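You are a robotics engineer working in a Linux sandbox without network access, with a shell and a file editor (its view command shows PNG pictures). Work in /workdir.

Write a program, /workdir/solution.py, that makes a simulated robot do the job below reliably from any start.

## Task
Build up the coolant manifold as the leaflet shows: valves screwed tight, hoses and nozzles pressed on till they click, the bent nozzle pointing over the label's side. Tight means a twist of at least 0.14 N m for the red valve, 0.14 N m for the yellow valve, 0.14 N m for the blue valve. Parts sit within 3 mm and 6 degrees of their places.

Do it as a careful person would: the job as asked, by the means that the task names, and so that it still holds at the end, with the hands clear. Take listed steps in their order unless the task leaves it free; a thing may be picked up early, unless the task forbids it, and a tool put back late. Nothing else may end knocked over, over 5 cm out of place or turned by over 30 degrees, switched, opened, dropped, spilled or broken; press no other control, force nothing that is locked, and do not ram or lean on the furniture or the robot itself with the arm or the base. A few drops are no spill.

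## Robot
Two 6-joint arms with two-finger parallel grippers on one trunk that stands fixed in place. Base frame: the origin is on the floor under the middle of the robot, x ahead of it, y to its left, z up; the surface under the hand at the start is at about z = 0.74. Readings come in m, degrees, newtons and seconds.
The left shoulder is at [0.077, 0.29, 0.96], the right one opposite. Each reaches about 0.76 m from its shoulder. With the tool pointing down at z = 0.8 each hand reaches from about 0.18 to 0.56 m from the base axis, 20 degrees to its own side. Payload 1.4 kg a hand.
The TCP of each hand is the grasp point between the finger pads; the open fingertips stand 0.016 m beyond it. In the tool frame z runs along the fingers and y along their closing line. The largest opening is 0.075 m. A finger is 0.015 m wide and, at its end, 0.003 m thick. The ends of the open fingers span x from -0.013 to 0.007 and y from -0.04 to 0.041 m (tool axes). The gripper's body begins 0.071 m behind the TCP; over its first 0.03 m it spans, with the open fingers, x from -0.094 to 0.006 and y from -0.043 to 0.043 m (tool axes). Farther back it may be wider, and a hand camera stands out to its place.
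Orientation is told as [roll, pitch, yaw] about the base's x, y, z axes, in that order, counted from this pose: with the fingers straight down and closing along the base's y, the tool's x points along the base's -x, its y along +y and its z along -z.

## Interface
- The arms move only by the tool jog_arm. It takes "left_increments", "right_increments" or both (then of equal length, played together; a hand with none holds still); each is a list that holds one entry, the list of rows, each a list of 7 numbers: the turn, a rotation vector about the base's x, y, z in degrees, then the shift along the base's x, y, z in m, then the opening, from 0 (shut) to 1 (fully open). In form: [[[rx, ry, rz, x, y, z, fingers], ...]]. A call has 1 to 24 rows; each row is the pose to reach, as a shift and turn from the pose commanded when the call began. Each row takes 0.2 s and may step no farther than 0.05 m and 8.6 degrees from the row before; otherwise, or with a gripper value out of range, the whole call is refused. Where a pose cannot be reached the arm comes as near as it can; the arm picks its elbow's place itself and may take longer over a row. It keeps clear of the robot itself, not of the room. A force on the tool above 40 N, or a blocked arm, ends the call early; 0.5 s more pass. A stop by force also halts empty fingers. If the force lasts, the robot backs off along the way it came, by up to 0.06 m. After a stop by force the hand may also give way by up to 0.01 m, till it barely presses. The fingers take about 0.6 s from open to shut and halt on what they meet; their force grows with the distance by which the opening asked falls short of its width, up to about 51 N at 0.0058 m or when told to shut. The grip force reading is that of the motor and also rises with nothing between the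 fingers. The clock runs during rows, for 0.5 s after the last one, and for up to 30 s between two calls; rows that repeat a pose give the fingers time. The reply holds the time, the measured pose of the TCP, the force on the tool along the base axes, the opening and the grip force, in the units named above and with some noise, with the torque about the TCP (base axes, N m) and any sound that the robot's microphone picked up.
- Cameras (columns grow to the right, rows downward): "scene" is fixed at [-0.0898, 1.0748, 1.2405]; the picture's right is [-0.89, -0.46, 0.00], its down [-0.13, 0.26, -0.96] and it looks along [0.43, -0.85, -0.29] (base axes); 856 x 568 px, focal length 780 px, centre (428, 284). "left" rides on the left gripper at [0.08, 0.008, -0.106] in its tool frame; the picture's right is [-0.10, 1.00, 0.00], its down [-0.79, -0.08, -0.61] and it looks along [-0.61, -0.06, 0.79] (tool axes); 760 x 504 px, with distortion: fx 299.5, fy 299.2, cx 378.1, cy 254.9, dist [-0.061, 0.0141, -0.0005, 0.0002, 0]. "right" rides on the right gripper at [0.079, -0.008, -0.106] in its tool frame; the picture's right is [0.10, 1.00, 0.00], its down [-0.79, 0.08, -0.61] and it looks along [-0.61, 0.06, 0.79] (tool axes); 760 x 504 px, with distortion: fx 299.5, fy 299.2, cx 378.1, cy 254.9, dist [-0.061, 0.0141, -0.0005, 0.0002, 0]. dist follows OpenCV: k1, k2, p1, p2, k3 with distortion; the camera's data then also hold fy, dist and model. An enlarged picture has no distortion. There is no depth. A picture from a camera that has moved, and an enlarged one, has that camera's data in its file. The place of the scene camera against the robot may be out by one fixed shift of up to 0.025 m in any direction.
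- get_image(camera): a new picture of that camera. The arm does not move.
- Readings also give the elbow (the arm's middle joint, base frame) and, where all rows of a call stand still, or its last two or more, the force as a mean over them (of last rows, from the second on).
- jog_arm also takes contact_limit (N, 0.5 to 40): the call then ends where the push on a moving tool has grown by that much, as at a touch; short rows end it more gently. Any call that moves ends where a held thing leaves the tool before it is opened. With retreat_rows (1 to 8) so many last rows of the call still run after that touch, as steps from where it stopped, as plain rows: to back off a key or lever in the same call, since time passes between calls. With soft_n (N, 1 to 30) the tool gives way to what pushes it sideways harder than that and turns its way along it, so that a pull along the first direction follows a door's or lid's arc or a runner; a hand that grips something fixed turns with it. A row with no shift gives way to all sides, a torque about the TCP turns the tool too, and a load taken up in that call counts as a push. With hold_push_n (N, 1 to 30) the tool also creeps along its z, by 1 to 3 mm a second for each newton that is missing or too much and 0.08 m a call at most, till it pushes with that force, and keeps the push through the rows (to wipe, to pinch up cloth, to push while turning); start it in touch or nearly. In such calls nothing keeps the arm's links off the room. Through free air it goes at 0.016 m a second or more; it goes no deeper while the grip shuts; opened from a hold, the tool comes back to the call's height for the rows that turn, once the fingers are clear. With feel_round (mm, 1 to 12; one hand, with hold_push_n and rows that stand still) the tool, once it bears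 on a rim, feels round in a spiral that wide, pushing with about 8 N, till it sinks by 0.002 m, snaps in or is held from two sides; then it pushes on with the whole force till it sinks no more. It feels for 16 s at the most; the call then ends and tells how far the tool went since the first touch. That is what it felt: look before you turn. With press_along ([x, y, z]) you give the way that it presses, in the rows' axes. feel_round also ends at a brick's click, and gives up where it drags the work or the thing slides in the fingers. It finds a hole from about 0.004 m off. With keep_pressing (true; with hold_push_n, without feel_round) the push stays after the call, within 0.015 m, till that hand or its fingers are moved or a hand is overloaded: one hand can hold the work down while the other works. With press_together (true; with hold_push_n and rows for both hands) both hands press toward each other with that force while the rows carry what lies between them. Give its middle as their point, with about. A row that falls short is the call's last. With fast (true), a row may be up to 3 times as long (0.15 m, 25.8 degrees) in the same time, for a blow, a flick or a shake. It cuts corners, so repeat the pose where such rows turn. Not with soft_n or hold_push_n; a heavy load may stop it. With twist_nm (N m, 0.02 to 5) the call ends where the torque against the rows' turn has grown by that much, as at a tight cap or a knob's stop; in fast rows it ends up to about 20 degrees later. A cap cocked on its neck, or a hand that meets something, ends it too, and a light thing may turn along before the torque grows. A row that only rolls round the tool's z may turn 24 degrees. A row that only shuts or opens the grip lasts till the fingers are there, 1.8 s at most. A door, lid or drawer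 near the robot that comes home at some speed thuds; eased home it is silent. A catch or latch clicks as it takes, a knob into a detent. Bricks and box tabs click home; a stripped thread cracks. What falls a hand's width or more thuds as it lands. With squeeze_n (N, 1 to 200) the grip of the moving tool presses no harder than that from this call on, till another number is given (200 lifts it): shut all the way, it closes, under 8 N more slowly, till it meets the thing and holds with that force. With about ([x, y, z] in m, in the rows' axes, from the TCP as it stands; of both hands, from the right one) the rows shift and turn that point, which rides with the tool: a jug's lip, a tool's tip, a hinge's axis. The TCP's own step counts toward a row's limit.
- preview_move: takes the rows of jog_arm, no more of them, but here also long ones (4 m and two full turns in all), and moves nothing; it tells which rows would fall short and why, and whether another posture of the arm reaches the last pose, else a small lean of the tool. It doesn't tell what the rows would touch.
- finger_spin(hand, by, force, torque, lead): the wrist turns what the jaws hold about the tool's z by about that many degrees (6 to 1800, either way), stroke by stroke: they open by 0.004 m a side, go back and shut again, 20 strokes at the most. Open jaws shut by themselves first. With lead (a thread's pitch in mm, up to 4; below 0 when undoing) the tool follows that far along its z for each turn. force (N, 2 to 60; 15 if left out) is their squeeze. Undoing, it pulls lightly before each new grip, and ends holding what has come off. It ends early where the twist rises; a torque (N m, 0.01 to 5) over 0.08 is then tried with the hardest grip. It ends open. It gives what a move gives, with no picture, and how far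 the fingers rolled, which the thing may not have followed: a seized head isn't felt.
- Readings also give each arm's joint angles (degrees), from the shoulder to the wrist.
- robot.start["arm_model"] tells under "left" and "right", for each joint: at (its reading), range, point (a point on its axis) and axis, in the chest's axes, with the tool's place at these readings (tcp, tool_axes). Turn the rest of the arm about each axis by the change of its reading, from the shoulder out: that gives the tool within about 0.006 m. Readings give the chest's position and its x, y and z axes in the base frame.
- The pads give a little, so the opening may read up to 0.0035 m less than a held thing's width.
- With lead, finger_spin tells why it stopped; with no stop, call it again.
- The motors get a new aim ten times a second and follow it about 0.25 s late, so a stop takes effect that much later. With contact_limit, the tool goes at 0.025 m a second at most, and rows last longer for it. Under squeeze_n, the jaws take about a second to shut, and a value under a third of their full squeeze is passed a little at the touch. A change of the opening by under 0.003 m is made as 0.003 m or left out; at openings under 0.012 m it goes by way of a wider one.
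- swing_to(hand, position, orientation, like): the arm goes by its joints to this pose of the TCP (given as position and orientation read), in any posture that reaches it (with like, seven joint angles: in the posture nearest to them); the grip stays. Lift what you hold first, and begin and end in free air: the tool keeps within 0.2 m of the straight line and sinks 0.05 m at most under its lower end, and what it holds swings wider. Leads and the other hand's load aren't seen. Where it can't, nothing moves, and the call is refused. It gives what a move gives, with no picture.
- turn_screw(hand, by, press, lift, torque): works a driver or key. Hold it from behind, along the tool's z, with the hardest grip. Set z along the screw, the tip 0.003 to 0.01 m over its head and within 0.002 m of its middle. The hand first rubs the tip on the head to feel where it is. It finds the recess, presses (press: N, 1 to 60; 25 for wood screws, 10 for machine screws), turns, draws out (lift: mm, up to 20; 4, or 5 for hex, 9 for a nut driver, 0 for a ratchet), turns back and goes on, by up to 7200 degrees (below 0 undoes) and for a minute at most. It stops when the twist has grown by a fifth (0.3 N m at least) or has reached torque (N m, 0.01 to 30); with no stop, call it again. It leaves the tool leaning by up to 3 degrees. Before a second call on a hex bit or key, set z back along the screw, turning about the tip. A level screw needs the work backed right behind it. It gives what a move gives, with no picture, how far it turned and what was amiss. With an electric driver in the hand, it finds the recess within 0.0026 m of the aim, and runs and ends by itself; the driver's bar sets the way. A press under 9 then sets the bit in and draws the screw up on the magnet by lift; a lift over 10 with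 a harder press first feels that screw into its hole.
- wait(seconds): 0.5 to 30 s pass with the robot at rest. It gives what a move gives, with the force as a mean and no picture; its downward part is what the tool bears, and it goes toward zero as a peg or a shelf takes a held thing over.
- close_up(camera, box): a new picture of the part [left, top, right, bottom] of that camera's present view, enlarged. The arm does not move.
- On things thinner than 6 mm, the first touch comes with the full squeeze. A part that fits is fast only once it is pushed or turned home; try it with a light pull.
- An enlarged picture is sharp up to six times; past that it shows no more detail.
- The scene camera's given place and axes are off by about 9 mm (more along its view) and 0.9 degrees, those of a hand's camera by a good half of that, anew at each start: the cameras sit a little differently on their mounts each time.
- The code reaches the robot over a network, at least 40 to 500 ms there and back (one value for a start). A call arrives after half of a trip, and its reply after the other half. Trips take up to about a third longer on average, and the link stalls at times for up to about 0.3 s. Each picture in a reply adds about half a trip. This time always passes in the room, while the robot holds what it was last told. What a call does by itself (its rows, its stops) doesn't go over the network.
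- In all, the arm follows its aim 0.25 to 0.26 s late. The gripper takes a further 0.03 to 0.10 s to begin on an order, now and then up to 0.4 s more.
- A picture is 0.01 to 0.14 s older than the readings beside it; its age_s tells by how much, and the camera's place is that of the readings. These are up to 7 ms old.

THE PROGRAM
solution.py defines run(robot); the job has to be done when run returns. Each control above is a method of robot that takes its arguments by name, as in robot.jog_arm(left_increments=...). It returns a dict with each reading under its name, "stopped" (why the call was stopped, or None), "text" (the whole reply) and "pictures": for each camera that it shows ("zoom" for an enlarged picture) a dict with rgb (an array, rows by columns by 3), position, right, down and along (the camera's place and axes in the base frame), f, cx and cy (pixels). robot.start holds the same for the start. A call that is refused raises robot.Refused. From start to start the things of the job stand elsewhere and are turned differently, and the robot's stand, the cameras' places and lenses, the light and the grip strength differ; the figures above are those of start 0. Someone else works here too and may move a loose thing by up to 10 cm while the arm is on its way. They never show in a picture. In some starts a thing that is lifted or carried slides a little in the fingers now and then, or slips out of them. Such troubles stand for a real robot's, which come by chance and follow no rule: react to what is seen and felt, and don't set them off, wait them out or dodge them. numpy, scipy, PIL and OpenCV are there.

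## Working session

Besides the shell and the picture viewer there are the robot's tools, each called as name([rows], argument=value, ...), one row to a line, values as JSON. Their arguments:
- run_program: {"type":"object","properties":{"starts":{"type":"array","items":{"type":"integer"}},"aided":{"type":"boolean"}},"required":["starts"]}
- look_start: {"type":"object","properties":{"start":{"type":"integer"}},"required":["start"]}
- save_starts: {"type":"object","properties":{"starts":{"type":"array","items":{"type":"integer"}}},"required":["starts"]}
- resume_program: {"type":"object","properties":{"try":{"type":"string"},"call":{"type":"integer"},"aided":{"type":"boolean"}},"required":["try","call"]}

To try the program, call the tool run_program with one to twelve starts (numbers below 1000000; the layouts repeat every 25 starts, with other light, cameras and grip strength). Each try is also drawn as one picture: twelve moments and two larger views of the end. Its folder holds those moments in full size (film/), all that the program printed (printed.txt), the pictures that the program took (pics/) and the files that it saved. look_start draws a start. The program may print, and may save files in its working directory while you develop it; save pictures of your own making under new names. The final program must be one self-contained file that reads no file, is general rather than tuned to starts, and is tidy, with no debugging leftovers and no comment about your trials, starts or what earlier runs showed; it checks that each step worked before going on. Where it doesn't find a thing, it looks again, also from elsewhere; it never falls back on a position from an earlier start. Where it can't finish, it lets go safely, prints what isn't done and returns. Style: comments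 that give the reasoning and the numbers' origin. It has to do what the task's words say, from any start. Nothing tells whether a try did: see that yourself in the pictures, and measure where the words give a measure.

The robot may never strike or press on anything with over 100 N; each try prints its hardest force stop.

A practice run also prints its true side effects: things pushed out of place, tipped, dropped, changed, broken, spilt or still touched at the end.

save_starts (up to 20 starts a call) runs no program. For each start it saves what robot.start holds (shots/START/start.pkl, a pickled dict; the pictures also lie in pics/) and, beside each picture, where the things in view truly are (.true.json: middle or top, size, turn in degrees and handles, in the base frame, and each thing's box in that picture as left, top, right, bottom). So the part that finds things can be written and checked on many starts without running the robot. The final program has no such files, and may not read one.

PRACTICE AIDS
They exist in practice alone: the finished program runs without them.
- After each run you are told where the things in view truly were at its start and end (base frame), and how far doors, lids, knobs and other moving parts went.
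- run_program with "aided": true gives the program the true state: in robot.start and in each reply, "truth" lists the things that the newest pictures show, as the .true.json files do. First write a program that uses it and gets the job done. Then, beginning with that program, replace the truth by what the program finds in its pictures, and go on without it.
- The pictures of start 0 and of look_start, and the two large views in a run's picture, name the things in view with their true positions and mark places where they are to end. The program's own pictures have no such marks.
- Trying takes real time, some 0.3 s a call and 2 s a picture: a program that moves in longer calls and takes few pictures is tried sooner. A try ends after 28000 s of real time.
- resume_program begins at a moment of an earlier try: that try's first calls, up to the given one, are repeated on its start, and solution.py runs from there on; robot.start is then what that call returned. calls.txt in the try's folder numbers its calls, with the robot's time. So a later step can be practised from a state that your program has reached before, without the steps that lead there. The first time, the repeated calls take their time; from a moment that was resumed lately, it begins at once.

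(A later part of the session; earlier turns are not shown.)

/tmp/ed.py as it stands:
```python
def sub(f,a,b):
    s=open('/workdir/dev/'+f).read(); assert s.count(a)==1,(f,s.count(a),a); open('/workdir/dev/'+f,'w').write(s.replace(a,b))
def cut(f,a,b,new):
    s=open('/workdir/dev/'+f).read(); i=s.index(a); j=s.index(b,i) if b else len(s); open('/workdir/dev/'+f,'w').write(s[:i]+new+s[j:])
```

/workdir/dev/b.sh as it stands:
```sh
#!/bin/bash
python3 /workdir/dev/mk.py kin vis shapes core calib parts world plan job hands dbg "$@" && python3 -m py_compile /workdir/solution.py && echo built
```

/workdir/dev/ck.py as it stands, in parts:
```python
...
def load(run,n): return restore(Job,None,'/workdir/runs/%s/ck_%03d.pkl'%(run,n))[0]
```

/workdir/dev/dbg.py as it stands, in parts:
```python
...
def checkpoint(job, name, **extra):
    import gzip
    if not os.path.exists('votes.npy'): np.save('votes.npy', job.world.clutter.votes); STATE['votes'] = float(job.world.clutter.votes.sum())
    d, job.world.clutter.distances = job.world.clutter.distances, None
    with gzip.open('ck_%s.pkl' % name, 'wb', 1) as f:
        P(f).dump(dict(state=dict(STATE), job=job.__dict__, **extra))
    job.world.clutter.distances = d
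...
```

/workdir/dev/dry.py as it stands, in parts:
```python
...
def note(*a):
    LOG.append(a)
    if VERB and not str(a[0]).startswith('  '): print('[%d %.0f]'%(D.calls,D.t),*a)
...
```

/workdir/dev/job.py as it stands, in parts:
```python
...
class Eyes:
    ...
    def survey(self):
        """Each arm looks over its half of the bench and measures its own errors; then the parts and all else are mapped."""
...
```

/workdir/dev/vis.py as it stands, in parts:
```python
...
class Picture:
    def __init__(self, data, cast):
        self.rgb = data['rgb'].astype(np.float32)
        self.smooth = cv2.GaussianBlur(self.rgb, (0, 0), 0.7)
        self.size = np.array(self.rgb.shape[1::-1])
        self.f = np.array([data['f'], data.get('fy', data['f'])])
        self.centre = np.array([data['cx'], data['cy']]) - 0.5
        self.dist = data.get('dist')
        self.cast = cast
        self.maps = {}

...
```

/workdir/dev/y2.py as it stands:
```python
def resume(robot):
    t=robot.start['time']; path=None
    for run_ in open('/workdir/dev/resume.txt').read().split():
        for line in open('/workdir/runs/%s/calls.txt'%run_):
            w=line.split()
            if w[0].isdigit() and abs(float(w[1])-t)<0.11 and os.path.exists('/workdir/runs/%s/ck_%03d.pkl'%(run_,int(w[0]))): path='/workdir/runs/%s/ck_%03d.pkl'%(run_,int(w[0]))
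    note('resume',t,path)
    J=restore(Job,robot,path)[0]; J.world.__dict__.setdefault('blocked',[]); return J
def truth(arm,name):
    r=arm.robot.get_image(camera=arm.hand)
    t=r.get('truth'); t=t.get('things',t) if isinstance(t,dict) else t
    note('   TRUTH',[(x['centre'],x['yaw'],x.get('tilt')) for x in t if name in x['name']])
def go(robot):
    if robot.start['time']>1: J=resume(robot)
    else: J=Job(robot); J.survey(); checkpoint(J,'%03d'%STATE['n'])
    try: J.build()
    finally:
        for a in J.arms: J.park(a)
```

```bash
cd /workdir/dev; cat shapes.py calib.py; cat /tmp/a.txt /tmp/b.txt | wc -l
```

```text
from vis import *
#BEGIN
COLOURS = ('red', 'yellow', 'blue')
PORT_SPACING, RING_RADIUS, BLOCK_TOP, RING_TOP = 75.0, 15.8, 28.0, 39.7
SPOUT_HEIGHT, SPOUT_LENGTH = 29.6, 21.6
PORTS = {colour: np.array([0, k * PORT_SPACING, RING_TOP]) / 1000 for colour, k in zip(COLOURS, (1, 0, -1))}
RINGS = [(lathe([(BLOCK_TOP, RING_RADIUS), (RING_TOP - 1, RING_RADIUS), (RING_TOP, RING_RADIUS - 1)])
          + port * [1, 1, 0], colour) for colour, port in PORTS.items()]


def ball(top):
    return lathe([(top - 12, 5), (top - 9.5, 6.5), (top - 7, 7), (top - 5, 7), (top - 2.5, 6.2), (top - 1, 5.27), (top, 3.9)])


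def valve(colour):
    return [(lathe([(0, 4.9), (2.5, 4.9)]), 'brass'), (lathe([(2.5, 5.7), (9, 5.7)]), None),
            (lathe([(9, 13), (10, 13.9), (22, 13.9), (23, 13)]), 'brass'),
            (lathe([(23, 11), (47, 11), (49, 9)]), colour), (lathe([(31.3, 12.4), (38.5, 12.4)]), colour),
            (ball(61), colour)]


def hose(links):
    body = [(lathe([(0, 10.2), (0.7, 11), (12, 11), (16.3, 6.4)]), 'grey')]
    body += [(lathe([(z, 10.4), (z + 1, 11), (z + 7.8, 11), (z + 15.8, 6.7)]), 'grey') for z in 16 * np.arange(1, links + 1)]
    return body + [(ball(27.5 + 16 * links), 'grey')]


def nozzle(colour):
    body = [lathe([(0, 10.3), (0.7, 11), (12.1, 11)]), lathe([(12.1, 10.45), (15, 10.45), (20.8, 6.8)])]
    if colour == 'red':
        body += [lathe([(20.8, 6.8), (44.5, 2.85)])]
    elif colour == 'yellow':
        body += [np.vstack([block([-3.1, 3.1], [-5.4, 5.4], [20.8]), block([-3.3, 3.3], [-15.7, 15.7], [39.7, 41.8]),
                            block([-2.7, 2.7], [-15.1, 15.1], [42.4])])]
    else:
        body += [lathe([(20.8, 6.85), (35.6, 6.85), (37.9, 4.4)]),
                 apply(pose(rot([0, -90, 0]), SPOUT_HEIGHT / 1000 * UP), lathe([(3, 5.55), (SPOUT_LENGTH, 3.4)]))]
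    return [(points, colour) for points in body]


def finger(side, gap, grow=0.0):
    """One finger in the tool frame: a triangular plate, flat inside, thickening toward its root."""
    inner = gap * 500 - grow
    return np.vstack([block([x0 - grow, 6 + grow], [side * inner, side * (inner + thick + 2 * grow)], [z])
                      for x0, thick, z in ((-6, 3, 16 + grow), (-94, 30, -71))])


def gripper(gap, grow=0.0):
    return [(finger(side, gap, grow), None) for side in (-1, 1)] + [(block([-94, 8], [-50, 50], [-100, -66]), None)]
from core import *
#BEGIN
def blobs(view, colour, least):
    count, _, stats, centres = cv2.connectedComponentsWithStats((view.map(colour) > 0.5).astype(np.uint8))
    return [(centres[k], stats[k, 4]) for k in range(1, count) if stats[k, 4] >= least]


def ring_guesses(view):
    """Poses of the manifold in the camera's frame, from pairs of spots that may be two of its rings."""
    C = view.camera
    spots = {colour: [(C[:3, :3] @ view.ray(uv), area) for uv, area in blobs(view, colour, 60)] for colour in COLOURS}
    found = []
    for one, other in itertools.combinations(COLOURS, 2):
        for (a, area_a), (b, area_b), slope in itertools.product(spots[one], spots[other], (-0.15, -0.07, 0, 0.07, 0.15)):
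            normal = np.array([0, slope, 1])
            if max(a @ normal, b @ normal) > -0.1:
                continue
            A, B = -a / (a @ normal), -b / (b @ normal)
            scale = (PORTS[one] - PORTS[other])[1] / np.linalg.norm(A - B)
            areas = np.array([area_a / (a @ normal) ** 2, area_b / (b @ normal) ** 2]) * (scale / view.f[0]) ** 2
            along = unit(A - B)
            up = unit(UP - along * along[2])
            M = pose(np.stack([np.cross(along, up), along, up], 1), C[:3, 3] + scale * A - along * PORTS[one][1] - 0.036 * up)
            if 3e-4 < areas.min() and areas.max() < 2.5e-3 and abs(M[2, 3] - TABLE) < 0.06:
                X = inv(C) @ M
                match = [sample(view.map(colour), view.project(apply(X, 0.85 * points[32:64] + 0.15 * PORTS[colour]))[None]).mean()
                         for points, colour in RINGS]
                found.append((min(match) + sum(match), X))
    return [X for match, X in sorted(found, key=lambda entry: -entry[0])[:3] if match > 2.2]


def spread(degrees, metres):
    return np.diag(np.r_[np.radians(np.broadcast_to(degrees, 3)), np.broadcast_to(metres, 3)] ** 2)


def find_rings(view):
    for X in ring_guesses(view):
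        X, covariance, share = fit([(view, view.hidden)], RINGS, X, spread(8, 0.02), (12, 8, 6, 4, 3, 3, 3))
        if share > 0.75:
            return X, covariance
    return None


def find_tips(views):
    view = views[0]
    X = inv(view.arm.read_mount)
    bright = np.sort([v.rgb.sum(2) for v in views], 0)[-2]
    bright = cv2.resize(bright, None, fx=4, fy=4, interpolation=cv2.INTER_CUBIC)
    tips = []
    for side in (-1, 1):
        u, v = np.round(4 * view.project(apply(X, [-0.01, side * (view.gap / 2 + 0.004), -0.025]))).astype(int)
        tip = np.round(4 * view.project(apply(X, APEX * [1, side, 1] + [0, side * view.gap / 2, 0]))).astype(int)
        dark, light = np.median(bright[v - 8:v + 8, u - 8:u + 8]), np.percentile(bright[tip[1] - 160:tip[1], tip[0] - 120:tip[0] + 120], 15)
        labels = cv2.connectedComponents((bright < (dark + light) / 2).astype(np.uint8))[1]
        rows, columns = np.nonzero(labels[:, tip[0] - 120:tip[0] + 120] == labels[v, u])
        if not len(rows) or abs(rows.min() - tip[1]) > 120:
            return None
        tips.append([columns[rows < rows.min() + 6].mean() + tip[0] - 120 + 0.5, rows.min()])
    return np.array(tips) / 4 - 0.5


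def departures(X0, X):
    D = inv(X0) @ X
    return np.concatenate([Rotation.from_matrix(D[:, :3, :3]).as_rotvec(), D[:, :3, 3]], 1)


class Calibration:
    def __init__(self, arms):
        self.arms, self.place = arms, None
        self.sightings = {arm: [] for arm in arms}

    @staticmethod
    def pose_of(place):
        return pose(rot([0, 0, place[2]]), [place[0] / 1000, place[1] / 1000, TABLE])

    @property
    def manifold(self):
        return self.pose_of(self.place)

    def add(self, view, X, covariance):
        weight = np.linalg.cholesky(inv(covariance + spread([0.2, 1.0, 0.2], 0.0007)))
        self.sightings[view.arm].append((view.read, view.way, X, weight))
        if self.place is None:
            M = view.camera @ X
            self.place = np.r_[M[:2, 3] * 1000, np.degrees(np.arctan2(M[1, 0], M[0, 0]))]
        self.solve()

    def misfit(self, arm, place, errors, robust=None):
        parts = [errors / ERROR_SPREAD]
        mount = true_mount(arm.read_mount, errors)
        if arm.tips is not None:
            tips = [APEX * [1, side, 1] + [0, side * 0.0375, 0] for side in (-1, 1)]
            parts.append((arm.lens.project(apply(inv(mount), tips)) - arm.tips).ravel() / 0.7)
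        if self.sightings[arm]:
            read, way, X, weight = (np.array(column) for column in zip(*self.sightings[arm]))
            expected = inv(true_tool(arm.hand, true_joints(read, way, errors), errors) @ mount) @ self.pose_of(place)
            parts.append(np.einsum('nij,ni->nj', weight, departures(X, expected)).ravel())
        return np.concatenate(parts)

    def solve(self):
        for scale in (30, 8, 3, 3):
            H, g = 1e-6 * np.eye(33), np.zeros(33)
            for n, arm in enumerate(self.arms):
                x = np.r_[self.place, arm.errors]
                r = self.misfit(arm, x[:3], x[3:])
                J = np.stack([(self.misfit(arm, y[:3], y[3:]) - r) / 0.01 for y in x + 0.01 * np.eye(18)], 1)
                w = 1 / (1 + (r / scale) ** 2)
                count = 6 * len(self.sightings[arm])
                if count:
                    w[-count:] /= np.repeat(1 + ((r[-count:].reshape(-1, 6) ** 2).sum(1) / (3 * scale) ** 2) ** 2, 6)
                index = np.r_[0:3, 3 + 15 * n:18 + 15 * n]
                H[np.ix_(index, index)] += (J.T * w) @ J
                g[index] += (J.T * w) @ r
            step = np.linalg.solve(H, g)
            self.place = self.place - step[:3]
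            for n, arm in enumerate(self.arms):
                arm.errors = arm.errors - step[3 + 15 * n:18 + 15 * n]


SURVEY = [((0.25, 0.40, 0.97), 10, 0), ((0.44, 0.38, 1.00), 5, 16), ((0.54, 0.30, 1.02), 0, 30),
          ((0.50, 0.07, 1.01), -15, 31), ((0.40, 0.06, 0.97), -10, 14), ((0.28, 0.08, 0.96), -25, 0)]
5
```

```bash
for i in $(seq 112); do pgrep -f dry.py >/dev/null || break; sleep 5; done; cat /tmp/a.txt /tmp/b.txt | sed "s/'bent nozzle\/\(advance.press_from_above\|press_from_above.let_go\) -\?[0-9]',\? \?//g" | cut -c1-330
```

```text
L0 ok cpu 60 sim 1035 calls 483 lays 5 above 5 early ['jet nozzle'] risky ['medium hose 16 s18'] trouble [] touch []
L1 ok cpu 2116 sim 1028 calls 482 lays 5 above 6 early ['yellow valve'] risky [] trouble [] touch ['red valve/stroke.sweep 1', 'red valve/stroke.sweep 2', 'yellow valve/move_aside.lay_aside 1', 'yellow valve/move_aside.pick -10']
L2 ok cpu 47 sim 996 calls 461 lays 4 above 6 early [] risky [] trouble [] touch ['yellow valve/stroke.sweep 2']
L3 ok cpu 57 sim 1042 calls 486 lays 5 above 6 early ['jet nozzle', 'fan nozzle'] risky [] trouble [] touch []
L4 ok cpu 49 sim 1034 calls 480 lays 5 above 6 early ['yellow valve'] risky [] trouble [] touch ['medium hose/move_aside.pick 0', 'red valve/stroke.sweep 1', 'red valve/stroke.sweep 2']
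L5 ok cpu 65 sim 1122 calls 530 lays 8 above 5 early ['jet nozzle', 'bent nozzle'] risky [] trouble [] touch ['bent nozzle/move_aside.pick -2', 'bent nozzle/move_aside.pick -4', 'fan nozzle/move_aside.pick -2', 'fan nozzle/move_aside.pick 0']
L6 ok cpu 57 sim 1042 calls 485 lays 6 above 5 early ['bent nozzle'] risky [] trouble [] touch ['jet nozzle/move_aside.pick -1', 'jet nozzle/move_aside.pick 2']
L7 ok cpu 65 sim 1022 calls 477 lays 5 above 6 early ['jet nozzle'] risky [] trouble [] touch []
L8 ok cpu 61 sim 1008 calls 468 lays 4 above 6 early ['fan nozzle'] risky ['bent nozzle 18 s18'] trouble [] touch ['blue valve/advance.pick 1', 'yellow valve/pick.travel 2']
L9 ok cpu 45 sim 1004 calls 472 lays 4 above 6 early ['fan nozzle'] risky ['jet nozzle 19 s17'] trouble [] touch ['jet nozzle/move_aside.pick -1', 'jet nozzle/move_aside.pick -2', 'jet nozzle/move_aside.pick -3', 'jet nozzle/move_aside.pick -4']
L10 ok cpu 89 sim 1109 calls 517 lays 7 above 6 early ['fan nozzle', 'bent nozzle'] risky ['jet nozzle 23 s24'] trouble [] touch []
L11 ok cpu 54 sim 1036 calls 484 lays 6 above 5 early ['jet nozzle'] risky [] trouble [] touch []
L13 ok cpu 2184 sim 1116 calls 528 lays 8 above 5 early [] risky ['medium hose 13 s-18', 'fan nozzle 11 s17'] trouble [] touch ['fan nozzle/move_aside.pick -7', 'fan nozzle/move_aside.pick 2', 'medium hose/move_aside.pick -0', 'medium hose/move_aside.pick -1', 'medium hose/move_aside.pick -2', 'medium hose/move_aside.pick 1']
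L14 ok cpu 65 sim 1072 calls 497 lays 6 above 5 early ['fan nozzle'] risky [] trouble [] touch ['short hose/advance.pick -0', 'short hose/advance.pick -1', 'short hose/advance.pick 0', 'short hose/advance.pick 1']
L15 ok cpu 50 sim 1026 calls 483 lays 5 above 6 early ['short hose'] risky [] trouble [] touch []
L16 ok cpu 45 sim 1016 calls 475 lays 5 above 6 early [] risky [] trouble [] touch ['medium hose/move_aside.pick -2', 'medium hose/move_aside.pick -4', 'medium hose/move_aside.pick -6', 'medium hose/move_aside.pick -7']
L17 ok cpu 53 sim 1033 calls 482 lays 6 above 5 early [] risky [] trouble [] touch []
L18 ok cpu 49 sim 1023 calls 481 lays 5 above 5 early ['short hose'] risky ['blue valve 11 s-18'] trouble [] touch []
L19 the fan nozzle could not be fitted cpu 44 sim 837 calls 377 lays 5 above 3 early [] risky [] trouble ['no hand can get at the fan nozzle', 'search fan nozzle'] touch []
L20 ok cpu 50 sim 981 calls 458 lays 4 above 5 early [] risky ['short hose 14 s-18'] trouble [] touch []
L21 ok cpu 67 sim 1097 calls 514 lays 7 above 6 early ['short hose'] risky [] trouble [] touch []
L22 ok cpu 65 sim 1058 calls 487 lays 5 above 6 early ['medium hose'] risky [] trouble [] touch ['medium hose/move_aside.pick -1']
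L23 ok cpu 41 sim 974 calls 459 lays 2 above 6 early [] risky ['red valve 11 s-18', 'yellow valve 18 s18'] trouble [] touch ['jet nozzle/move_aside.pick -1', 'jet nozzle/move_aside.pick -2', 'jet nozzle/move_aside.pick -3', 'jet nozzle/move_aside.pick -4']
L24 ok cpu 41 sim 919 calls 434 lays 3 above 5 early [] risky ['red valve 14 s-18'] trouble [] touch []
```

```bash
cd /workdir/runs; for d in 056_* 059_*; do echo "$d $(stat -c %y $d/solution.py | cut -c12-19) $(stat -c %y $d/replies.txt | cut -c12-19)"; done | paste - - ; pkill -f dry.py; sleep 1; uptime
```

```text
056_start403 13:30:31 13:47:56	056_start405 13:30:32 13:49:44
056_start406 13:31:01 13:48:09	056_start408 13:30:28 13:48:50
056_start409 13:30:59 13:47:32	056_start412 13:30:58 13:45:31
056_start414 13:31:01 13:47:15	056_start418 13:30:31 13:48:49
059_start500 14:22:23 14:23:26	059_start501 14:22:28 14:23:34
059_start504 14:22:22 14:23:24	059_start510 14:22:01 14:23:03
059_start511 14:21:36 14:22:36	059_start513 14:21:58 14:23:04
059_start515 14:21:37 14:22:36	059_start516 14:22:27 14:23:33
059_start521 14:21:36 14:22:35	059_start522 14:21:36 14:22:43
059_start523 14:22:01 14:23:01	059_start524 14:22:00 14:23:07
 15:08:16 up  9:26,  0 users,  load average: 1.24, 4.03, 11.91
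```

```bash
cd /workdir/dev; rm -rf ../runs/059_*; python3 - <<'E'
import sys; sys.path.insert(0,'/tmp')
from ed import *
sub('vis.py',"""        self.rgb = data['rgb'].astype(np.float32)
        self.smooth = cv2.GaussianBlur(self.rgb, (0, 0), 0.7)""","""        self.rgb = data['rgb']
        self.smooth = cv2.GaussianBlur(self.rgb.astype(np.float32), (0, 0), 0.7)""")
sub('calib.py',"np.sort([v.rgb.sum(2) for v in views], 0)[-2]","np.sort([v.rgb.sum(2, np.float32) for v in views], 0)[-2]")
sub('y2.py',"J.survey(); checkpoint(J,'%03d'%STATE['n'])","J.survey(); checkpoint(J,'%03d'%STATE['n']); import resource; note('rss',resource.getrusage(resource.RUSAGE_SELF).ru_maxrss//1024)")
E
grep -n "\.rgb" *.py | grep -v "^[exy][0-9]\|^dbg\|stat\|fit\|^top\|^rect\|^exp\|^stock" | cut -c1-170; python3 -c "
import pickle; s=pickle.load(open('/workdir/shots/0/start.pkl','rb')); print(s['pictures']['left']['rgb'].dtype)"; ./b.sh y2
```

```text
calib.py:47:    bright = np.sort([v.rgb.sum(2, np.float32) for v in views], 0)[-2]
job.py:279:        if abs(np.hypot(x, y) - SPOUT_LENGTH) < 4 and view.rgb[labels == k, 2].mean() < 0.6 * view.rgb[blue, 2].mean():
prof.py:54:    cv2.imwrite('/tmp/m.png',np.hstack([(overlay(v[0],jet(p),v[1],None,(255*(v[0].rgb/255)**.5).astype('u1')))[:,180:580,::-1] for v in V[:12:3]]))
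vis.py:43:        self.rgb = data['rgb']
vis.py:44:        self.smooth = cv2.GaussianBlur(self.rgb.astype(np.float32), (0, 0), 0.7)
vis.py:45:        self.size = np.array(self.rgb.shape[1::-1])
vis.py:106:    mask = np.zeros(picture.rgb.shape[:2], np.uint8)
vis.py:219:    img=picture.rgb.astype('u1').copy() if img is None else img
uint8
built
```

run_program(starts=[600,601,604,610,613,616,622,623])

```text
start 600: the program ran to its end; ended at 1346 s after 735 calls; force stops 0; side effects: none; picture: runs/060_start600/film.png
truly, at the start (base frame, m): red valve middle [0.535, 0.257, 0.753], turned -179.0 degrees; long jointed hose middle [0.586, -0.301, 0.798], turned -105.0 degrees; jet nozzle middle [0.587, 0.022, 0.748], turned -7.0 degrees; yellow valve middle [0.597, 0.369, 0.753], turned -52.0 degrees; short jointed hose middle [0.407, -0.34, 0.751], turned -60.0 degrees; fan nozzle middle [0.288, -0.251, 0.749], turned -90.0 degrees; blue valve middle [0.565, 0.169, 0.753], turned 63.0 degrees; medium jointed hose middle [0.43, -0.017, 0.751], turned -55.0 degrees; bent nozzle middle [0.586, -0.052, 0.749], turned 165.0 degrees; scrap tray middle [0.46, 0.56, 0.754], turned -90.0 degrees; valve block middle [0.47, 0.33, 0.748], turned -90.0 degrees; cone head middle [0.44, 0.72, 0.784], turned -90.0 degrees; hose board middle [0.602, -0.243, 0.751], turned -105.0 degrees; rusty bearing middle [0.54, 0.73, 0.746], turned -90.0 degrees
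truly, at the end (base frame, m): red valve middle [0.48, 0.145, 0.804], turned 88.0 degrees; long jointed hose middle [0.48, 0.145, 0.868], turned -45.0 degrees; jet nozzle middle [0.48, 0.145, 0.924], turned -161.0 degrees; yellow valve middle [0.48, 0.07, 0.804], turned 144.0 degrees; short jointed hose middle [0.48, 0.07, 0.852], turned -129.0 degrees; fan nozzle middle [0.48, 0.07, 0.891], turned 90.0 degrees; blue valve middle [0.48, -0.005, 0.804], turned -154.0 degrees; medium jointed hose middle [0.48, -0.005, 0.86], turned -111.0 degrees; bent nozzle middle [0.474, -0.005, 0.905], turned -90.0 degrees; scrap tray middle [0.46, 0.56, 0.754], turned -90.0 degrees; valve block middle [0.47, 0.33, 0.748], turned -90.0 degrees; cone head middle [0.44, 0.72, 0.784], turned -90.0 degrees; hose board middle [0.602, -0.243, 0.751], turned -105.0 degrees; rusty bearing middle [0.54, 0.73, 0.746], turned -90.0 degrees
fan nozzle: the fan nozzle no longer stands on its seat
fan nozzle: the fan nozzle no longer stands on its seat
bent nozzle: the fingers missed the bent nozzle

start 601: the program ran to its end; ended at 1263 s after 710 calls; force stops 0; side effects: none; picture: runs/060_start601/film.png
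truly, at the start (base frame, m): red valve middle [0.38, -0.048, 0.753], turned -149.0 degrees; long jointed hose middle [0.586, -0.424, 0.798], turned -97.0 degrees; jet nozzle middle [0.378, -0.147, 0.748], turned 92.0 degrees; yellow valve middle [0.616, 0.014, 0.753], turned 125.0 degrees; short jointed hose middle [0.555, -0.273, 0.755], turned -130.0 degrees; fan nozzle middle [0.39, -0.329, 0.749], turned -64.0 degrees; blue valve middle [0.437, 0.022, 0.753], turned -101.0 degrees; medium jointed hose middle [0.604, -0.204, 0.751], turned 153.0 degrees; bent nozzle middle [0.681, -0.457, 0.749], turned 130.0 degrees; valve block middle [0.52, 0.18, 0.748], turned -90.0 degrees; hose board middle [0.593, -0.365, 0.751], turned -97.0 degrees
truly, at the end (base frame, m): red valve middle [0.53, -0.005, 0.804], turned 179.0 degrees; long jointed hose middle [0.53, -0.005, 0.868], turned -96.0 degrees; jet nozzle middle [0.53, -0.005, 0.924], turned 134.0 degrees; yellow valve middle [0.53, -0.08, 0.804], turned 162.0 degrees; short jointed hose middle [0.53, -0.08, 0.852], turned -136.0 degrees; fan nozzle middle [0.53, -0.08, 0.891], turned 91.0 degrees; blue valve middle [0.53, -0.155, 0.804], turned 138.0 degrees; medium jointed hose middle [0.53, -0.155, 0.86], turned -107.0 degrees; bent nozzle middle [0.525, -0.155, 0.905], turned -91.0 degrees; scrap tray middle [0.51, 0.41, 0.754], turned -90.0 degrees; hose board middle [0.593, -0.365, 0.751], turned -97.0 degrees; valve block middle [0.52, 0.18, 0.748], turned -90.0 degrees
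jet nozzle: the jet nozzle came off at a light pull

start 604: the program ran to its end; ended at 869 s after 433 calls; force stops 0; side effects: coolant hose2 is still touched; picture: runs/060_start604/film.png
truly, at the start (base frame, m): red valve middle [0.62, -0.205, 0.753], turned -20.0 degrees; long jointed hose middle [0.638, -0.405, 0.798], turned -91.0 degrees; jet nozzle middle [0.538, -0.293, 0.748], turned -85.0 degrees; yellow valve middle [0.577, 0.006, 0.753], turned -149.0 degrees; short jointed hose middle [0.449, -0.011, 0.751], turned -62.0 degrees; fan nozzle middle [0.511, -0.489, 0.749], turned -26.0 degrees; blue valve middle [0.36, 0.171, 0.753], turned 141.0 degrees; medium jointed hose middle [0.683, -0.375, 0.76], turned 44.0 degrees; bent nozzle middle [0.462, -0.133, 0.749], turned 104.0 degrees; valve block middle [0.52, 0.18, 0.748], turned -90.0 degrees
truly, at the end (base frame, m): red valve middle [0.53, -0.005, 0.804], turned -164.0 degrees; jet nozzle middle [0.538, -0.293, 0.748], turned -85.0 degrees; yellow valve middle [0.53, -0.08, 0.804], turned 140.0 degrees; short jointed hose middle [0.53, -0.08, 0.852], turned -147.0 degrees; fan nozzle middle [0.511, -0.489, 0.749], turned -26.0 degrees; blue valve middle [0.53, -0.155, 0.804], turned -180.0 degrees; medium jointed hose middle [0.259, -0.447, 1.014], turned -28.0 degrees; bent nozzle middle [0.462, -0.133, 0.749], turned 104.0 degrees; scrap tray middle [0.51, 0.41, 0.754], turned -90.0 degrees; valve block middle [0.52, 0.18, 0.748], turned -90.0 degrees
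medium hose: the medium hose is not where it was
medium hose: there is no room to lay the medium hose down
medium hose: there is no room to lay the medium hose down
medium hose: there is no room to lay the medium hose down
medium hose: there is no room to lay the medium hose down

start 610: the program ran to its end; ended at 1201 s after 613 calls; force stops 0; side effects: none; picture: runs/060_start610/film.png
truly, at the start (base frame, m): red valve middle [0.542, 0.148, 0.753], turned -55.0 degrees; long jointed hose middle [0.573, -0.403, 0.798], turned -83.0 degrees; jet nozzle middle [0.753, -0.213, 0.748], turned -150.0 degrees; yellow valve middle [0.527, -0.073, 0.753], turned 153.0 degrees; short jointed hose middle [0.406, 0.047, 0.751], turned 137.0 degrees; fan nozzle middle [0.593, -0.161, 0.749], turned 79.0 degrees; blue valve middle [0.322, 0.047, 0.753], turned 116.0 degrees; medium jointed hose middle [0.443, -0.305, 0.751], turned 88.0 degrees; bent nozzle middle [0.571, -0.005, 0.749], turned -60.0 degrees; valve block middle [0.47, 0.23, 0.748], turned -90.0 degrees; hose board middle [0.565, -0.344, 0.751], turned -83.0 degrees; scrap tray middle [0.46, 0.46, 0.754], turned -90.0 degrees
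truly, at the end (base frame, m): red valve middle [0.48, 0.045, 0.804], turned 117.0 degrees; long jointed hose middle [0.48, 0.045, 0.868], turned -53.0 degrees; jet nozzle middle [0.76, -0.204, 0.749], turned 109.0 degrees; yellow valve middle [0.48, -0.03, 0.804], turned -123.0 degrees; short jointed hose middle [0.48, -0.03, 0.852], turned 163.0 degrees; fan nozzle middle [0.364, -0.229, 0.749], turned -178.0 degrees; blue valve middle [0.48, -0.105, 0.804], turned 162.0 degrees; medium jointed hose middle [0.48, -0.105, 0.86], turned -138.0 degrees; bent nozzle middle [0.305, -0.073, 0.749], turned -5.0 degrees; scrap tray middle [0.46, 0.46, 0.754], turned -90.0 degrees; cone head middle [0.44, 0.62, 0.784], turned -90.0 degrees; hose board middle [0.564, -0.343, 0.751], turned -84.0 degrees; valve block middle [0.47, 0.23, 0.748], turned -90.0 degrees; rusty bearing middle [0.54, 0.63, 0.746], turned -90.0 degrees
jet nozzle: the right arm does not get through
jet nozzle: the right arm does not get through
jet nozzle: the fingers missed the jet nozzle
jet nozzle: the fingers missed the jet nozzle
jet nozzle: the fingers missed the jet nozzle
jet nozzle: the jet nozzle lies otherwise than it seemed to
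jet nozzle: no hand can get at the jet nozzle
jet nozzle: no hand can get at the jet nozzle
jet nozzle: no hand can get at the jet nozzle

start 613: the program ran to its end; ended at 1283 s after 656 calls; force stops 0; side effects: none; picture: runs/060_start613/film.png
truly, at the start (base frame, m): red valve middle [0.498, 0.047, 0.756], turned 116.0 degrees; long jointed hose middle [0.59, -0.408, 0.798], turned -83.0 degrees; jet nozzle middle [0.447, -0.204, 0.748], turned 117.0 degrees; yellow valve middle [0.44, -0.051, 0.753], turned 138.0 degrees; short jointed hose middle [0.521, -0.132, 0.751], turned 73.0 degrees; fan nozzle middle [0.7, -0.369, 0.749], turned -167.0 degrees; blue valve middle [0.629, 0.172, 0.753], turned 51.0 degrees; medium jointed hose middle [0.737, -0.327, 0.751], turned 59.0 degrees; bent nozzle middle [0.479, -0.312, 0.749], turned -176.0 degrees; valve block middle [0.47, 0.18, 0.748], turned -90.0 degrees; hose board middle [0.582, -0.348, 0.751], turned -83.0 degrees
truly, at the end (base frame, m): red valve middle [0.48, -0.005, 0.804], turned 151.0 degrees; long jointed hose middle [0.48, -0.005, 0.868], turned -32.0 degrees; jet nozzle middle [0.48, -0.005, 0.924], turned -169.0 degrees; yellow valve middle [0.48, -0.08, 0.804], turned -122.0 degrees; short jointed hose middle [0.48, -0.08, 0.852], turned -118.0 degrees; fan nozzle middle [0.48, -0.08, 0.891], turned 91.0 degrees; blue valve middle [0.48, -0.155, 0.804], turned -177.0 degrees; medium jointed hose middle [0.48, -0.155, 0.86], turned -10.0 degrees; bent nozzle middle [0.475, -0.155, 0.905], turned -91.0 degrees; scrap tray middle [0.46, 0.41, 0.754], turned -90.0 degrees; hose board middle [0.582, -0.349, 0.751], turned -83.0 degrees; valve block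 middle [0.47, 0.18, 0.748], turned -90.0 degrees
medium hose: the medium hose is not where it was
medium hose: the medium hose lies otherwise than it seemed to

start 616: the program ran to its end; ended at 1368 s after 628 calls; force stops 0; side effects: none; picture: runs/060_start616/film.png
truly, at the start (base frame, m): red valve middle [0.602, 0.193, 0.753], turned -12.0 degrees; long jointed hose middle [0.585, -0.388, 0.798], turned -63.0 degrees; jet nozzle middle [0.28, -0.21, 0.748], turned -166.0 degrees; yellow valve middle [0.591, 0.286, 0.753], turned -22.0 degrees; short jointed hose middle [0.41, -0.182, 0.751], turned -65.0 degrees; fan nozzle middle [0.59, -0.165, 0.749], turned -53.0 degrees; blue valve middle [0.38, 0.101, 0.753], turned 119.0 degrees; medium jointed hose middle [0.723, -0.359, 0.751], turned 43.0 degrees; bent nozzle middle [0.42, -0.42, 0.749], turned 117.0 degrees; hose board middle [0.558, -0.335, 0.751], turned -63.0 degrees; valve block middle [0.52, 0.23, 0.748], turned -90.0 degrees
truly, at the end (base frame, m): red valve middle [0.53, 0.045, 0.804], turned -117.0 degrees; long jointed hose middle [0.53, 0.045, 0.868], turned -63.0 degrees; jet nozzle middle [0.53, 0.045, 0.924], turned -154.0 degrees; yellow valve middle [0.53, -0.03, 0.804], turned 30.0 degrees; short jointed hose middle [0.53, -0.03, 0.852], turned -149.0 degrees; fan nozzle middle [0.53, -0.03, 0.891], turned 91.0 degrees; blue valve middle [0.53, -0.105, 0.804], turned -167.0 degrees; medium jointed hose middle [0.53, -0.105, 0.86], turned -129.0 degrees; bent nozzle middle [0.525, -0.105, 0.905], turned -90.0 degrees; scrap tray middle [0.51, 0.46, 0.754], turned -90.0 degrees; cone head middle [0.49, 0.62, 0.784], turned -90.0 degrees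; hose board middle [0.556, -0.333, 0.751], turned -63.0 degrees; valve block middle [0.52, 0.23, 0.748], turned -90.0 degrees; rusty bearing middle [0.59, 0.63, 0.746], turned -90.0 degrees
jet nozzle: the jet nozzle is not in the fingers

start 622: the program ran to its end; ended at 1472 s after 678 calls; force stops 0; side effects: none; picture: runs/060_start622/film.png
truly, at the start (base frame, m): red valve middle [0.571, 0.153, 0.753], turned -175.0 degrees; long jointed hose middle [0.656, -0.282, 0.798], turned -55.0 degrees; jet nozzle middle [0.411, -0.187, 0.748], turned -60.0 degrees; yellow valve middle [0.359, -0.027, 0.753], turned -153.0 degrees; short jointed hose middle [0.376, 0.056, 0.751], turned -115.0 degrees; fan nozzle middle [0.431, 0.076, 0.75], turned 57.0 degrees; blue valve middle [0.57, 0.268, 0.753], turned 87.0 degrees; medium jointed hose middle [0.526, 0.005, 0.751], turned -102.0 degrees; bent nozzle middle [0.386, 0.182, 0.749], turned 29.0 degrees; valve block middle [0.47, 0.33, 0.748], turned -90.0 degrees; scrap tray middle [0.46, 0.56, 0.754], turned -90.0 degrees; hose board middle [0.621, -0.233, 0.751], turned -55.0 degrees
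truly, at the end (base frame, m): red valve middle [0.48, 0.145, 0.804], turned -44.0 degrees; long jointed hose middle [0.48, 0.145, 0.868], turned -26.0 degrees; jet nozzle middle [0.48, 0.145, 0.924], turned -119.0 degrees; yellow valve middle [0.48, 0.07, 0.804], turned -168.0 degrees; short jointed hose middle [0.48, 0.07, 0.852], turned 174.0 degrees; fan nozzle middle [0.48, 0.07, 0.891], turned 91.0 degrees; blue valve middle [0.48, -0.005, 0.804], turned 76.0 degrees; medium jointed hose middle [0.48, -0.005, 0.86], turned 180.0 degrees; bent nozzle middle [0.475, -0.005, 0.905], turned -91.0 degrees; scrap tray middle [0.46, 0.56, 0.754], turned -90.0 degrees; valve block middle [0.47, 0.33, 0.748], turned -90.0 degrees; cone head middle [0.44, 0.72, 0.784], turned -90.0 degrees; rusty bearing middle [0.54, 0.73, 0.746], turned -90.0 degrees
blue valve: the blue valve is not in the fingers

start 623: the program ran to its end; ended at 1304 s after 673 calls; force stops 0; side effects: none; picture: runs/060_start623/film.png
truly, at the start (base frame, m): red valve middle [0.429, 0.174, 0.753], turned -73.0 degrees; long jointed hose middle [0.678, -0.088, 0.798], turned -107.0 degrees; jet nozzle middle [0.729, -0.234, 0.748], turned -63.0 degrees; yellow valve middle [0.565, 0.092, 0.753], turned -56.0 degrees; short jointed hose middle [0.553, 0.031, 0.751], turned -116.0 degrees; fan nozzle middle [0.372, -0.128, 0.749], turned -171.0 degrees; blue valve middle [0.325, 0.12, 0.753], turned -175.0 degrees; medium jointed hose middle [0.431, 0.087, 0.751], turned 71.0 degrees; bent nozzle middle [0.346, 0.026, 0.749], turned -86.0 degrees; valve block middle [0.47, 0.43, 0.748], turned -90.0 degrees; hose board middle [0.695, -0.03, 0.751], turned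 -107.0 degrees
truly, at the end (base frame, m): red valve middle [0.48, 0.245, 0.804], turned -179.0 degrees; long jointed hose middle [0.48, 0.245, 0.868], turned -67.0 degrees; jet nozzle middle [0.48, 0.245, 0.924], turned -6.0 degrees; yellow valve middle [0.48, 0.17, 0.804], turned -106.0 degrees; short jointed hose middle [0.48, 0.17, 0.852], turned 166.0 degrees; fan nozzle middle [0.48, 0.17, 0.891], turned 90.0 degrees; blue valve middle [0.48, 0.095, 0.804], turned 161.0 degrees; medium jointed hose middle [0.48, 0.095, 0.86], turned 149.0 degrees; bent nozzle middle [0.474, 0.095, 0.905], turned -90.0 degrees; valve block middle [0.47, 0.43, 0.748], turned -90.0 degrees; scrap tray middle [0.46, 0.66, 0.754], turned -90.0 degrees
jet nozzle: the jet nozzle is not where it was
jet nozzle: the jet nozzle no longer stands on its seat
bent nozzle: the bent nozzle no longer stands on its seat
```

```bash
cd /workdir/runs; grep -h rss 060*/out.txt | tr '\n' ' '; echo; cat > /workdir/dev/f.sh <<'E'
#!/bin/bash
# f.sh RUN PATTERN BEFORE AFTER [all]
if [ -n "$5" ]; then cat /workdir/runs/$1/out.txt; else grep -v "^\[[0-9]* [0-9]*s\]   " /workdir/runs/$1/out.txt; fi | cut -c1-175 | grep -B$3 -A$4 -m1 "$2"; echo
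E
chmod +x /workdir/dev/f.sh; f=/workdir/dev/f.sh; $f 060_start604 "no room" 16 0 all; $f 060_start610 "next jet" 0 42 all
```

```text
[49 72s] rss 359 [49 69s] rss 360 [49 72s] rss 361 [49 74s] rss 360 [49 73s] rss 359 [49 86s] rss 360 [49 87s] rss 356 [49 74s] rss 361 
[415 835s]   seat 0.87 [ 1.  -2.1  1.1  0.1  0.1 -0.3] [0.2 0.1 0.5]
[415 835s] gauge [0.9  0.86 1.  ] [-0.6 -0.2  0.5] [-0.   0.  -0.1] tilt 0.3 turn 29.8
[416 837s] next medium hose None 7.0
[418 842s] doubt [0.27 0.27 1.  ]
[418 842s] sight medium hose False [0.36 0.31 1.  ] [ 6.  14.8  0. ] tilt 83 z 751.3
[418 842s] TROUBLE the medium hose is not where it was
[419 846s] travel missed [ 0.44 -0.93  0.07  0.14 -0.22  0.68] [ 1.4 -0.2  0.6]
[424 851s] found medium hose [ 689.76 -363.69  750.71] [12.88  8.24 -0.53] [  0.57   0.72 231.33]
[424 851s] next medium hose None 1.2
[426 855s] doubt [0.64 0.26 1.  ]
[426 855s] sight medium hose True [0.85 0.73 1.  ] [ 5.5  2.1 -2.6] tilt 105 z 748.1
[426 855s] pick medium hose right cost 2.9 gap 0.036 slant -6 lean 150 skew 0 q [ -7.  74.  51.  12. -14. -22.]
[427 857s]   down [0.5 0.8 1.5]  [0.5 0.3 1. ]
[428 859s]   down [-5.2  0.6 -8.3]  [-2.2  0.6  0.8]
[430 862s]   down [ 3.5 -0.2  4.3]  [-0.1  0.3  0.6]
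[431 863s]   shut 0.0211 0.022 [ 3.7 -0.3  3.4] [-0.4 -0.1  2.3]
[432 865s] TROUBLE there is no room to lay the medium hose down

[503 1026s] next jet nozzle None 21.5
[505 1035s] travel missed [ 0.04 -3.59 -1.83  0.27  0.15  0.83] [-0.2 -0.2  0.6]
[507 1038s] travel missed [-0.05  3.81 -3.87  3.29  0.15 -0.36] [3.7 0.8 0.6]
[510 1046s] travel missed [ 0.1  -0.79 -3.97  1.62 -0.12  0.9 ] [2.  0.4 1.2]
[512 1050s] TROUBLE the right arm does not get through
[512 1050s] next jet nozzle None 21.5
[513 1052s] travel missed [ 0.   -1.63 -3.8   3.54  0.03 -0.05] [2.3 0.9 1.8]
[515 1055s] travel missed [ 0.13 -0.71 -4.98  2.78  0.21  1.  ] [ 2.3 -0.5  0.8]
[517 1058s] travel missed [-0.01 -1.27 -4.78  1.6   0.09 -0.07] [-0.2  0.1  0.9]
[519 1061s] TROUBLE the right arm does not get through
[519 1061s] next jet nozzle None 21.5
[521 1064s] sight jet nozzle True [0.8  0.88 0.53] [ 5.7  4.2 -1.1] tilt 104 z 745.9
[521 1064s] pick jet nozzle right cost 29.7 gap 0.03 slant 23 lean 55 skew 0 q [  3.  80.  41.   7. -10.  22.]
[523 1073s] travel missed [ -0.08   6.37 -13.94  10.81  -0.66  -1.03] [-1.5  0.1  1.5]
[525 1075s] STOP out of reach [  2.  84.  24.  23. -14.  21.]
[525 1075s] travel missed [ -0.05   9.59 -17.05  13.46  -0.61  -0.98] [-2.9 -0.4 -1.6]
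[527 1077s] STOP out of reach [  2.  82.  23.  22. -14.  21.]
[530 1081s] STOP out of reach [  2.  80.  26.  18. -12.  21.]
[532 1084s] STOP out of reach [  2.  80.  24.  18. -12.  21.]
[532 1084s]   down [20.5  3.2 53.9]  [ 0.8  0.6 -0.3]
[534 1086s] STOP out of reach [  2.  79.  24.  17. -13.  21.]
[534 1086s]   down [24.4 -0.9 78.4]  [-0.7 -1.4  0.1]
[536 1088s] STOP out of reach [  2.  78.  25.  15. -13.  22.]
[538 1091s] STOP out of reach [  2.  76.  25.  13. -13.  22.]
[538 1091s]   down [ 36.4  -2.  126. ]  [4.  0.4 0.5]
[540 1093s] STOP out of reach [  2.  81.  24.  15. -13.  22.]
[540 1093s]   bears [26.3 -1.5 72. ] [ 2.4 -0.2 -1. ]
[544 1098s]   shut 0.0 0.022 [31.  -1.4 88.6] [ 0.3 -0.2  0.1]
[546 1100s] STOP out of reach [  2.  81.  24.  15. -13.  22.]
[546 1100s] TROUBLE the fingers missed the jet nozzle
[546 1100s] next jet nozzle None 29.6
[549 1111s] travel missed [ -0.13   6.03 -13.31  10.32  -0.37  -0.95] [0.8 0.3 1.6]
[551 1113s] STOP out of reach [  2.  83.  24.  22. -14.  21.]
[551 1113s] travel missed [ -0.03   8.34 -16.46  12.37  -0.45  -0.93] [ 1.9 -0.3 -0.3]
[553 1115s] STOP out of reach [  2.  81.  24.  22. -13.  21.]
[554 1115s] sight jet nozzle True [0.75 0.97 1.  ] [ 0.9 -3.3 -1.4] tilt 103 z 744.5
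[554 1115s] pick jet nozzle right cost 26.2 gap 0.036 slant 23 lean 55 skew 0 q [  2.  81.  39.   7. -10.  22.]
[557 1120s] STOP out of reach [  1.  81.  25.  16. -13.  21.]
[559 1123s] STOP out of reach [  1.  80.  25.  15. -13.  20.]
[559 1123s]   down [24.   0.1 52.7]  [3.7 0.7 0.2]
[561 1125s] STOP out of reach [  1.  80.  24.  15. -14.  21.]
[561 1125s]   down [27.4 -3.3 78.9]  [-2.3 -0.3 -0.2]
[563 1128s] STOP out of reach [  1.  78.  25.  13. -15.  22.]
```

```bash
cd /workdir/runs; f=/workdir/dev/f.sh; $f 060_start600 "no longer" 16 12 all;  $f 060_start601 "light pull" 18 0 all; $f 060_start623 "jet nozzle no longer" 5 16 all; grep -A28 "^### 525 " 060_start610/replies.txt | grep -i "reach" | cut -c1-400
```

```text
[567 1053s]   at 9 [-1.21 -0.84 11.32] [-1.7 -1.9  0.1] 
[568 1055s]   at 5 [-1.14 -0.33  8.1 ] [-3.7 -3.4  1. ] 
[569 1055s]   seat 0.95 [ 0.8  0.9 -1.8 -0.8 -0.1 -0.5] [0.4 0.4 0.1]
[569 1055s]   in? [-0.36 -0.28  8.6 ]
[570 1058s]   pressed 14 [-0.39 -0.03 -3.69] [-0.5 -0.2  3.3]  0.0211
[571 1061s]   pressed 18 [-0.82  0.55 -4.24] [1.1 0.1 1.9]  0.0211
[572 1064s]   pressed 22 [ 0.42 -0.97 -7.13] [ 1.2 -1.1  2.4] click 0.0211
[574 1066s] above fan nozzle left 15.0 -30.0 -115.0 60.0
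[578 1079s] travel missed [-0.58  0.08 -0.59 -0.26  1.05 -0.59] [ 2.4 -2.1  1.6]
[581 1081s]   seat 0.85 [ 0.4  0.8  0.2  0.  -0.   0.1] [0.6 0.4 0.5]
[581 1081s] gauge [0.65 0.72 1.  ] [-0.2  0.1  2.3] [-0.  -0.   2.1] tilt 0.0 turn 48.6
[585 1086s]   seat 0.86 [ 4.8  2.5 -4.6  0.7 -0.6 -0. ] [0.2 0.1 0.4]
[585 1086s] gauge [0.61 0.6  1.  ] [-0.1  0.2  1.1] [0.1 0.1 1. ] tilt 0.1 turn 48.7
[588 1091s]   shut 0.021 turn -48.7 [ 0.79 -0.25 -0.7 ]
[592 1096s]   seat 0.87 [ 0.8 -0.7  0.3 -0.   0.2  0.2] [0.1 0.2 0.2]
[592 1096s] gauge failed 0.5245901639344263 0.23018722
[592 1096s] TROUBLE the fan nozzle no longer stands on its seat
[596 1103s] found fan nozzle [454.46  73.13 895.34] [-1.76 -0.06  5.64] [  0.74   0.96 254.96]
[596 1103s] above fan nozzle left 15.0 -75.0 -115.0 60.0
[598 1107s]   seat 0.76 [ 3.8  2.8 -0.6  0.2 -0.2  0.7] [0.1 0.6 0.7]
[598 1107s] gauge [0.92 0.47 1.  ] [-0.3  0.2  3.9] [-0.3 -0.   3.6] tilt 1.7 turn -7.0
[602 1112s]   seat 0.87 [ 0.3  0.5  0.5  0.  -0.  -0. ] [0.1 0.3 0.2]
[602 1112s] gauge failed 0.6375 0.2738035
[602 1112s] TROUBLE the fan nozzle no longer stands on its seat
[606 1120s] found fan nozzle [454.3   72.98 895.05] [-0.16 -0.15 -0.29] [  0.77   0.96 240.32]
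[606 1120s] above fan nozzle left 15.0 -75.0 -115.0 60.0
[608 1124s]   seat 0.87 [ 0.4  0.2  0.6 -0.   0.2  0.3] [0.1 0.6 0.8]
[608 1124s] gauge [0.93 0.47 1.  ] [-0.4  1.4  3.7] [-0.1  0.   2.2] tilt 1.6 turn -7.1
[611 1128s]   seat 0.91 [-0.9  0.1 -0.2 -0.  -0.1  0.1] [0.1 0.2 0.2]

[494 930s]   at 16 [-0.04  0.3  16.68] [0.  0.  0.6] 
[495 930s] held jet nozzle 0.7 [ 0. -0.  0. -0. -0. -0.] gap 0.0209
[495 930s]   seat 0.82 [-5.8 16.4 -0.6  4.7  0.2 -1.3] [0.5 0.5 0.2]
[497 932s]   at 14 [-1.63 -0.78 13.67] [ 0.8 -0.2  1.8] 
[499 935s]   at 14 [-1.09  0.46 13.34] [-1.4  0.4  1.1] 
[500 936s]   at 9 [-0.77  0.92  7.  ] [-0.4 -0.7  0.5] 
[501 937s]   at 5 [-0.41  0.5   7.09] [-0.3 -0.7  1.8] 
[502 937s]   seat 0.84 [-0.7  4.5 -1.   0.5 -0.2 -0.2] [0.7 0.6 0.3]
[502 937s]   in? [-0.88  0.74  7.33]
[503 940s]   pressed 14 [-1.08 -1.45 -4.61] [-0.6 -0.5  3.4]  0.0209
[504 943s]   pressed 18 [ 0.64 -0.1  -5.  ] [-3.3  2.3  5.2]  0.0209
[505 946s]   pressed 22 [ 0.5  -0.04 -5.31] [-2.4  1.1  4.7]  0.0209
[506 949s] STOP stopped in row 9 (left hand): the arm was blocked (hand on something outside); the commanded pose is now the measured one [-33.  28. 125. -52.   4.   6.]
[506 949s]   pressed 26 [ -4.7    1.53 -11.11] [ 9.2 -6.4 -0.4]  0.0209
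[508 952s] STOP stopped in row 9 (left hand): the arm was blocked (hand on something outside); the commanded pose is now the measured one [-33.  28. 125. -51.   4.   5.]
[508 952s]   pressed 30 [ -6.12   1.13 -11.96] [ 8.3 -5.7  0.4]  0.0206
[510 956s] STOP stopped in row 9 (left hand): the arm was blocked (hand on something outside); the commanded pose is now the measured one [-33.  28. 124. -52.   4.   5.]
[510 956s]   pulled 6.8 [ 0.  -1.  -1.9] stopped in row 9 (left hand): the arm was blocked (hand on something outside); the commanded pose is now the measured one 0.0206
[512 958s] TROUBLE the jet nozzle came off at a light pull

[494 991s]   in? [-0.2   0.1   8.25]
[495 995s]   pressed 14 [-2.42  0.7  -3.05] [4.5 6.6 1. ]  0.021
[496 998s]   pressed 18 [-0.83  0.33 -7.87] [0.1 1.3 3. ] click 0.021
[499 1001s]   seat 0.97 [-1.5 -0.   0.2 -0.1 -0.1  0. ] [0.4 0.5 0.2]
[499 1001s] gauge failed 0.66 0.26009074
[499 1001s] TROUBLE the jet nozzle no longer stands on its seat
[505 1013s] found jet nozzle [477.99 243.55 925.61] [-2.29 -0.16  4.23] [  0.74   0.97 128.26]
[505 1013s] above jet nozzle left 10.0 -5.0 -100.0 85.0
[507 1017s]   seat 0.78 [-2.6  7.9 -2.4  1.4 -0.2  3.2] [0.6 0.2 0.8]
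[507 1017s] gauge [0.96 0.8  1.  ] [-1.   0.3  2.3] [-0.   0.1  1.1] tilt 1.3 turn 0.0
[510 1021s]   seat 0.87 [ 0.3  3.1 -2.2  0.3 -0.   0.1] [0.6 0.2 0.6]
[510 1021s] gauge [0.96 0.76 1.  ] [-1.   0.2  1.1] [-0.   0.   0.3] tilt 1.3 turn 0.0
[512 1024s]   shut 0.0212 turn 0.0 [-0.21 -0.41 -0.73]
[513 1026s]   pressed 14 [ 0.3   0.47 -0.5 ] [-0.9  0.6  8.8]  0.0212
[514 1028s]   pressed 18 [ 0.46  0.03 -0.51] [-2.   0.2  6.8]  0.0212
[515 1030s]   pressed 22 [ 0.46 -0.12 -0.61] [-1.5 -0.1  9.8]  0.0212
[516 1032s]   pressed 26 [ 0.47  1.69 -0.6 ] [-0.8  0.7  8.8]  0.0212
[517 1034s]   pressed 30 [ 0.51  2.02 -0.63] [-1.9 -0.1  6.5]  0.0212
[518 1036s]   pulled 0.6 [-0.3 -0.6 -8.1]  0.0212
[522 1040s]   seat 0.89 [ 0.6  2.1  0.3  0.2 -0.1 -0.2] [0.5 0.1 0.6]
[522 1040s] gauge [0.93 0.76 1.  ] [-0.7  0.2  0.3] [-0.   0.  -0.2] tilt 0.2 turn 0.1
[523 1042s] next fan nozzle 7.9 0.7

right hand out of reach, approached as far as the arm can: row 1 (row 1: joint 3 at its end (1 is at the shoulder); short by 0.025 m and 5.0 degrees)
```

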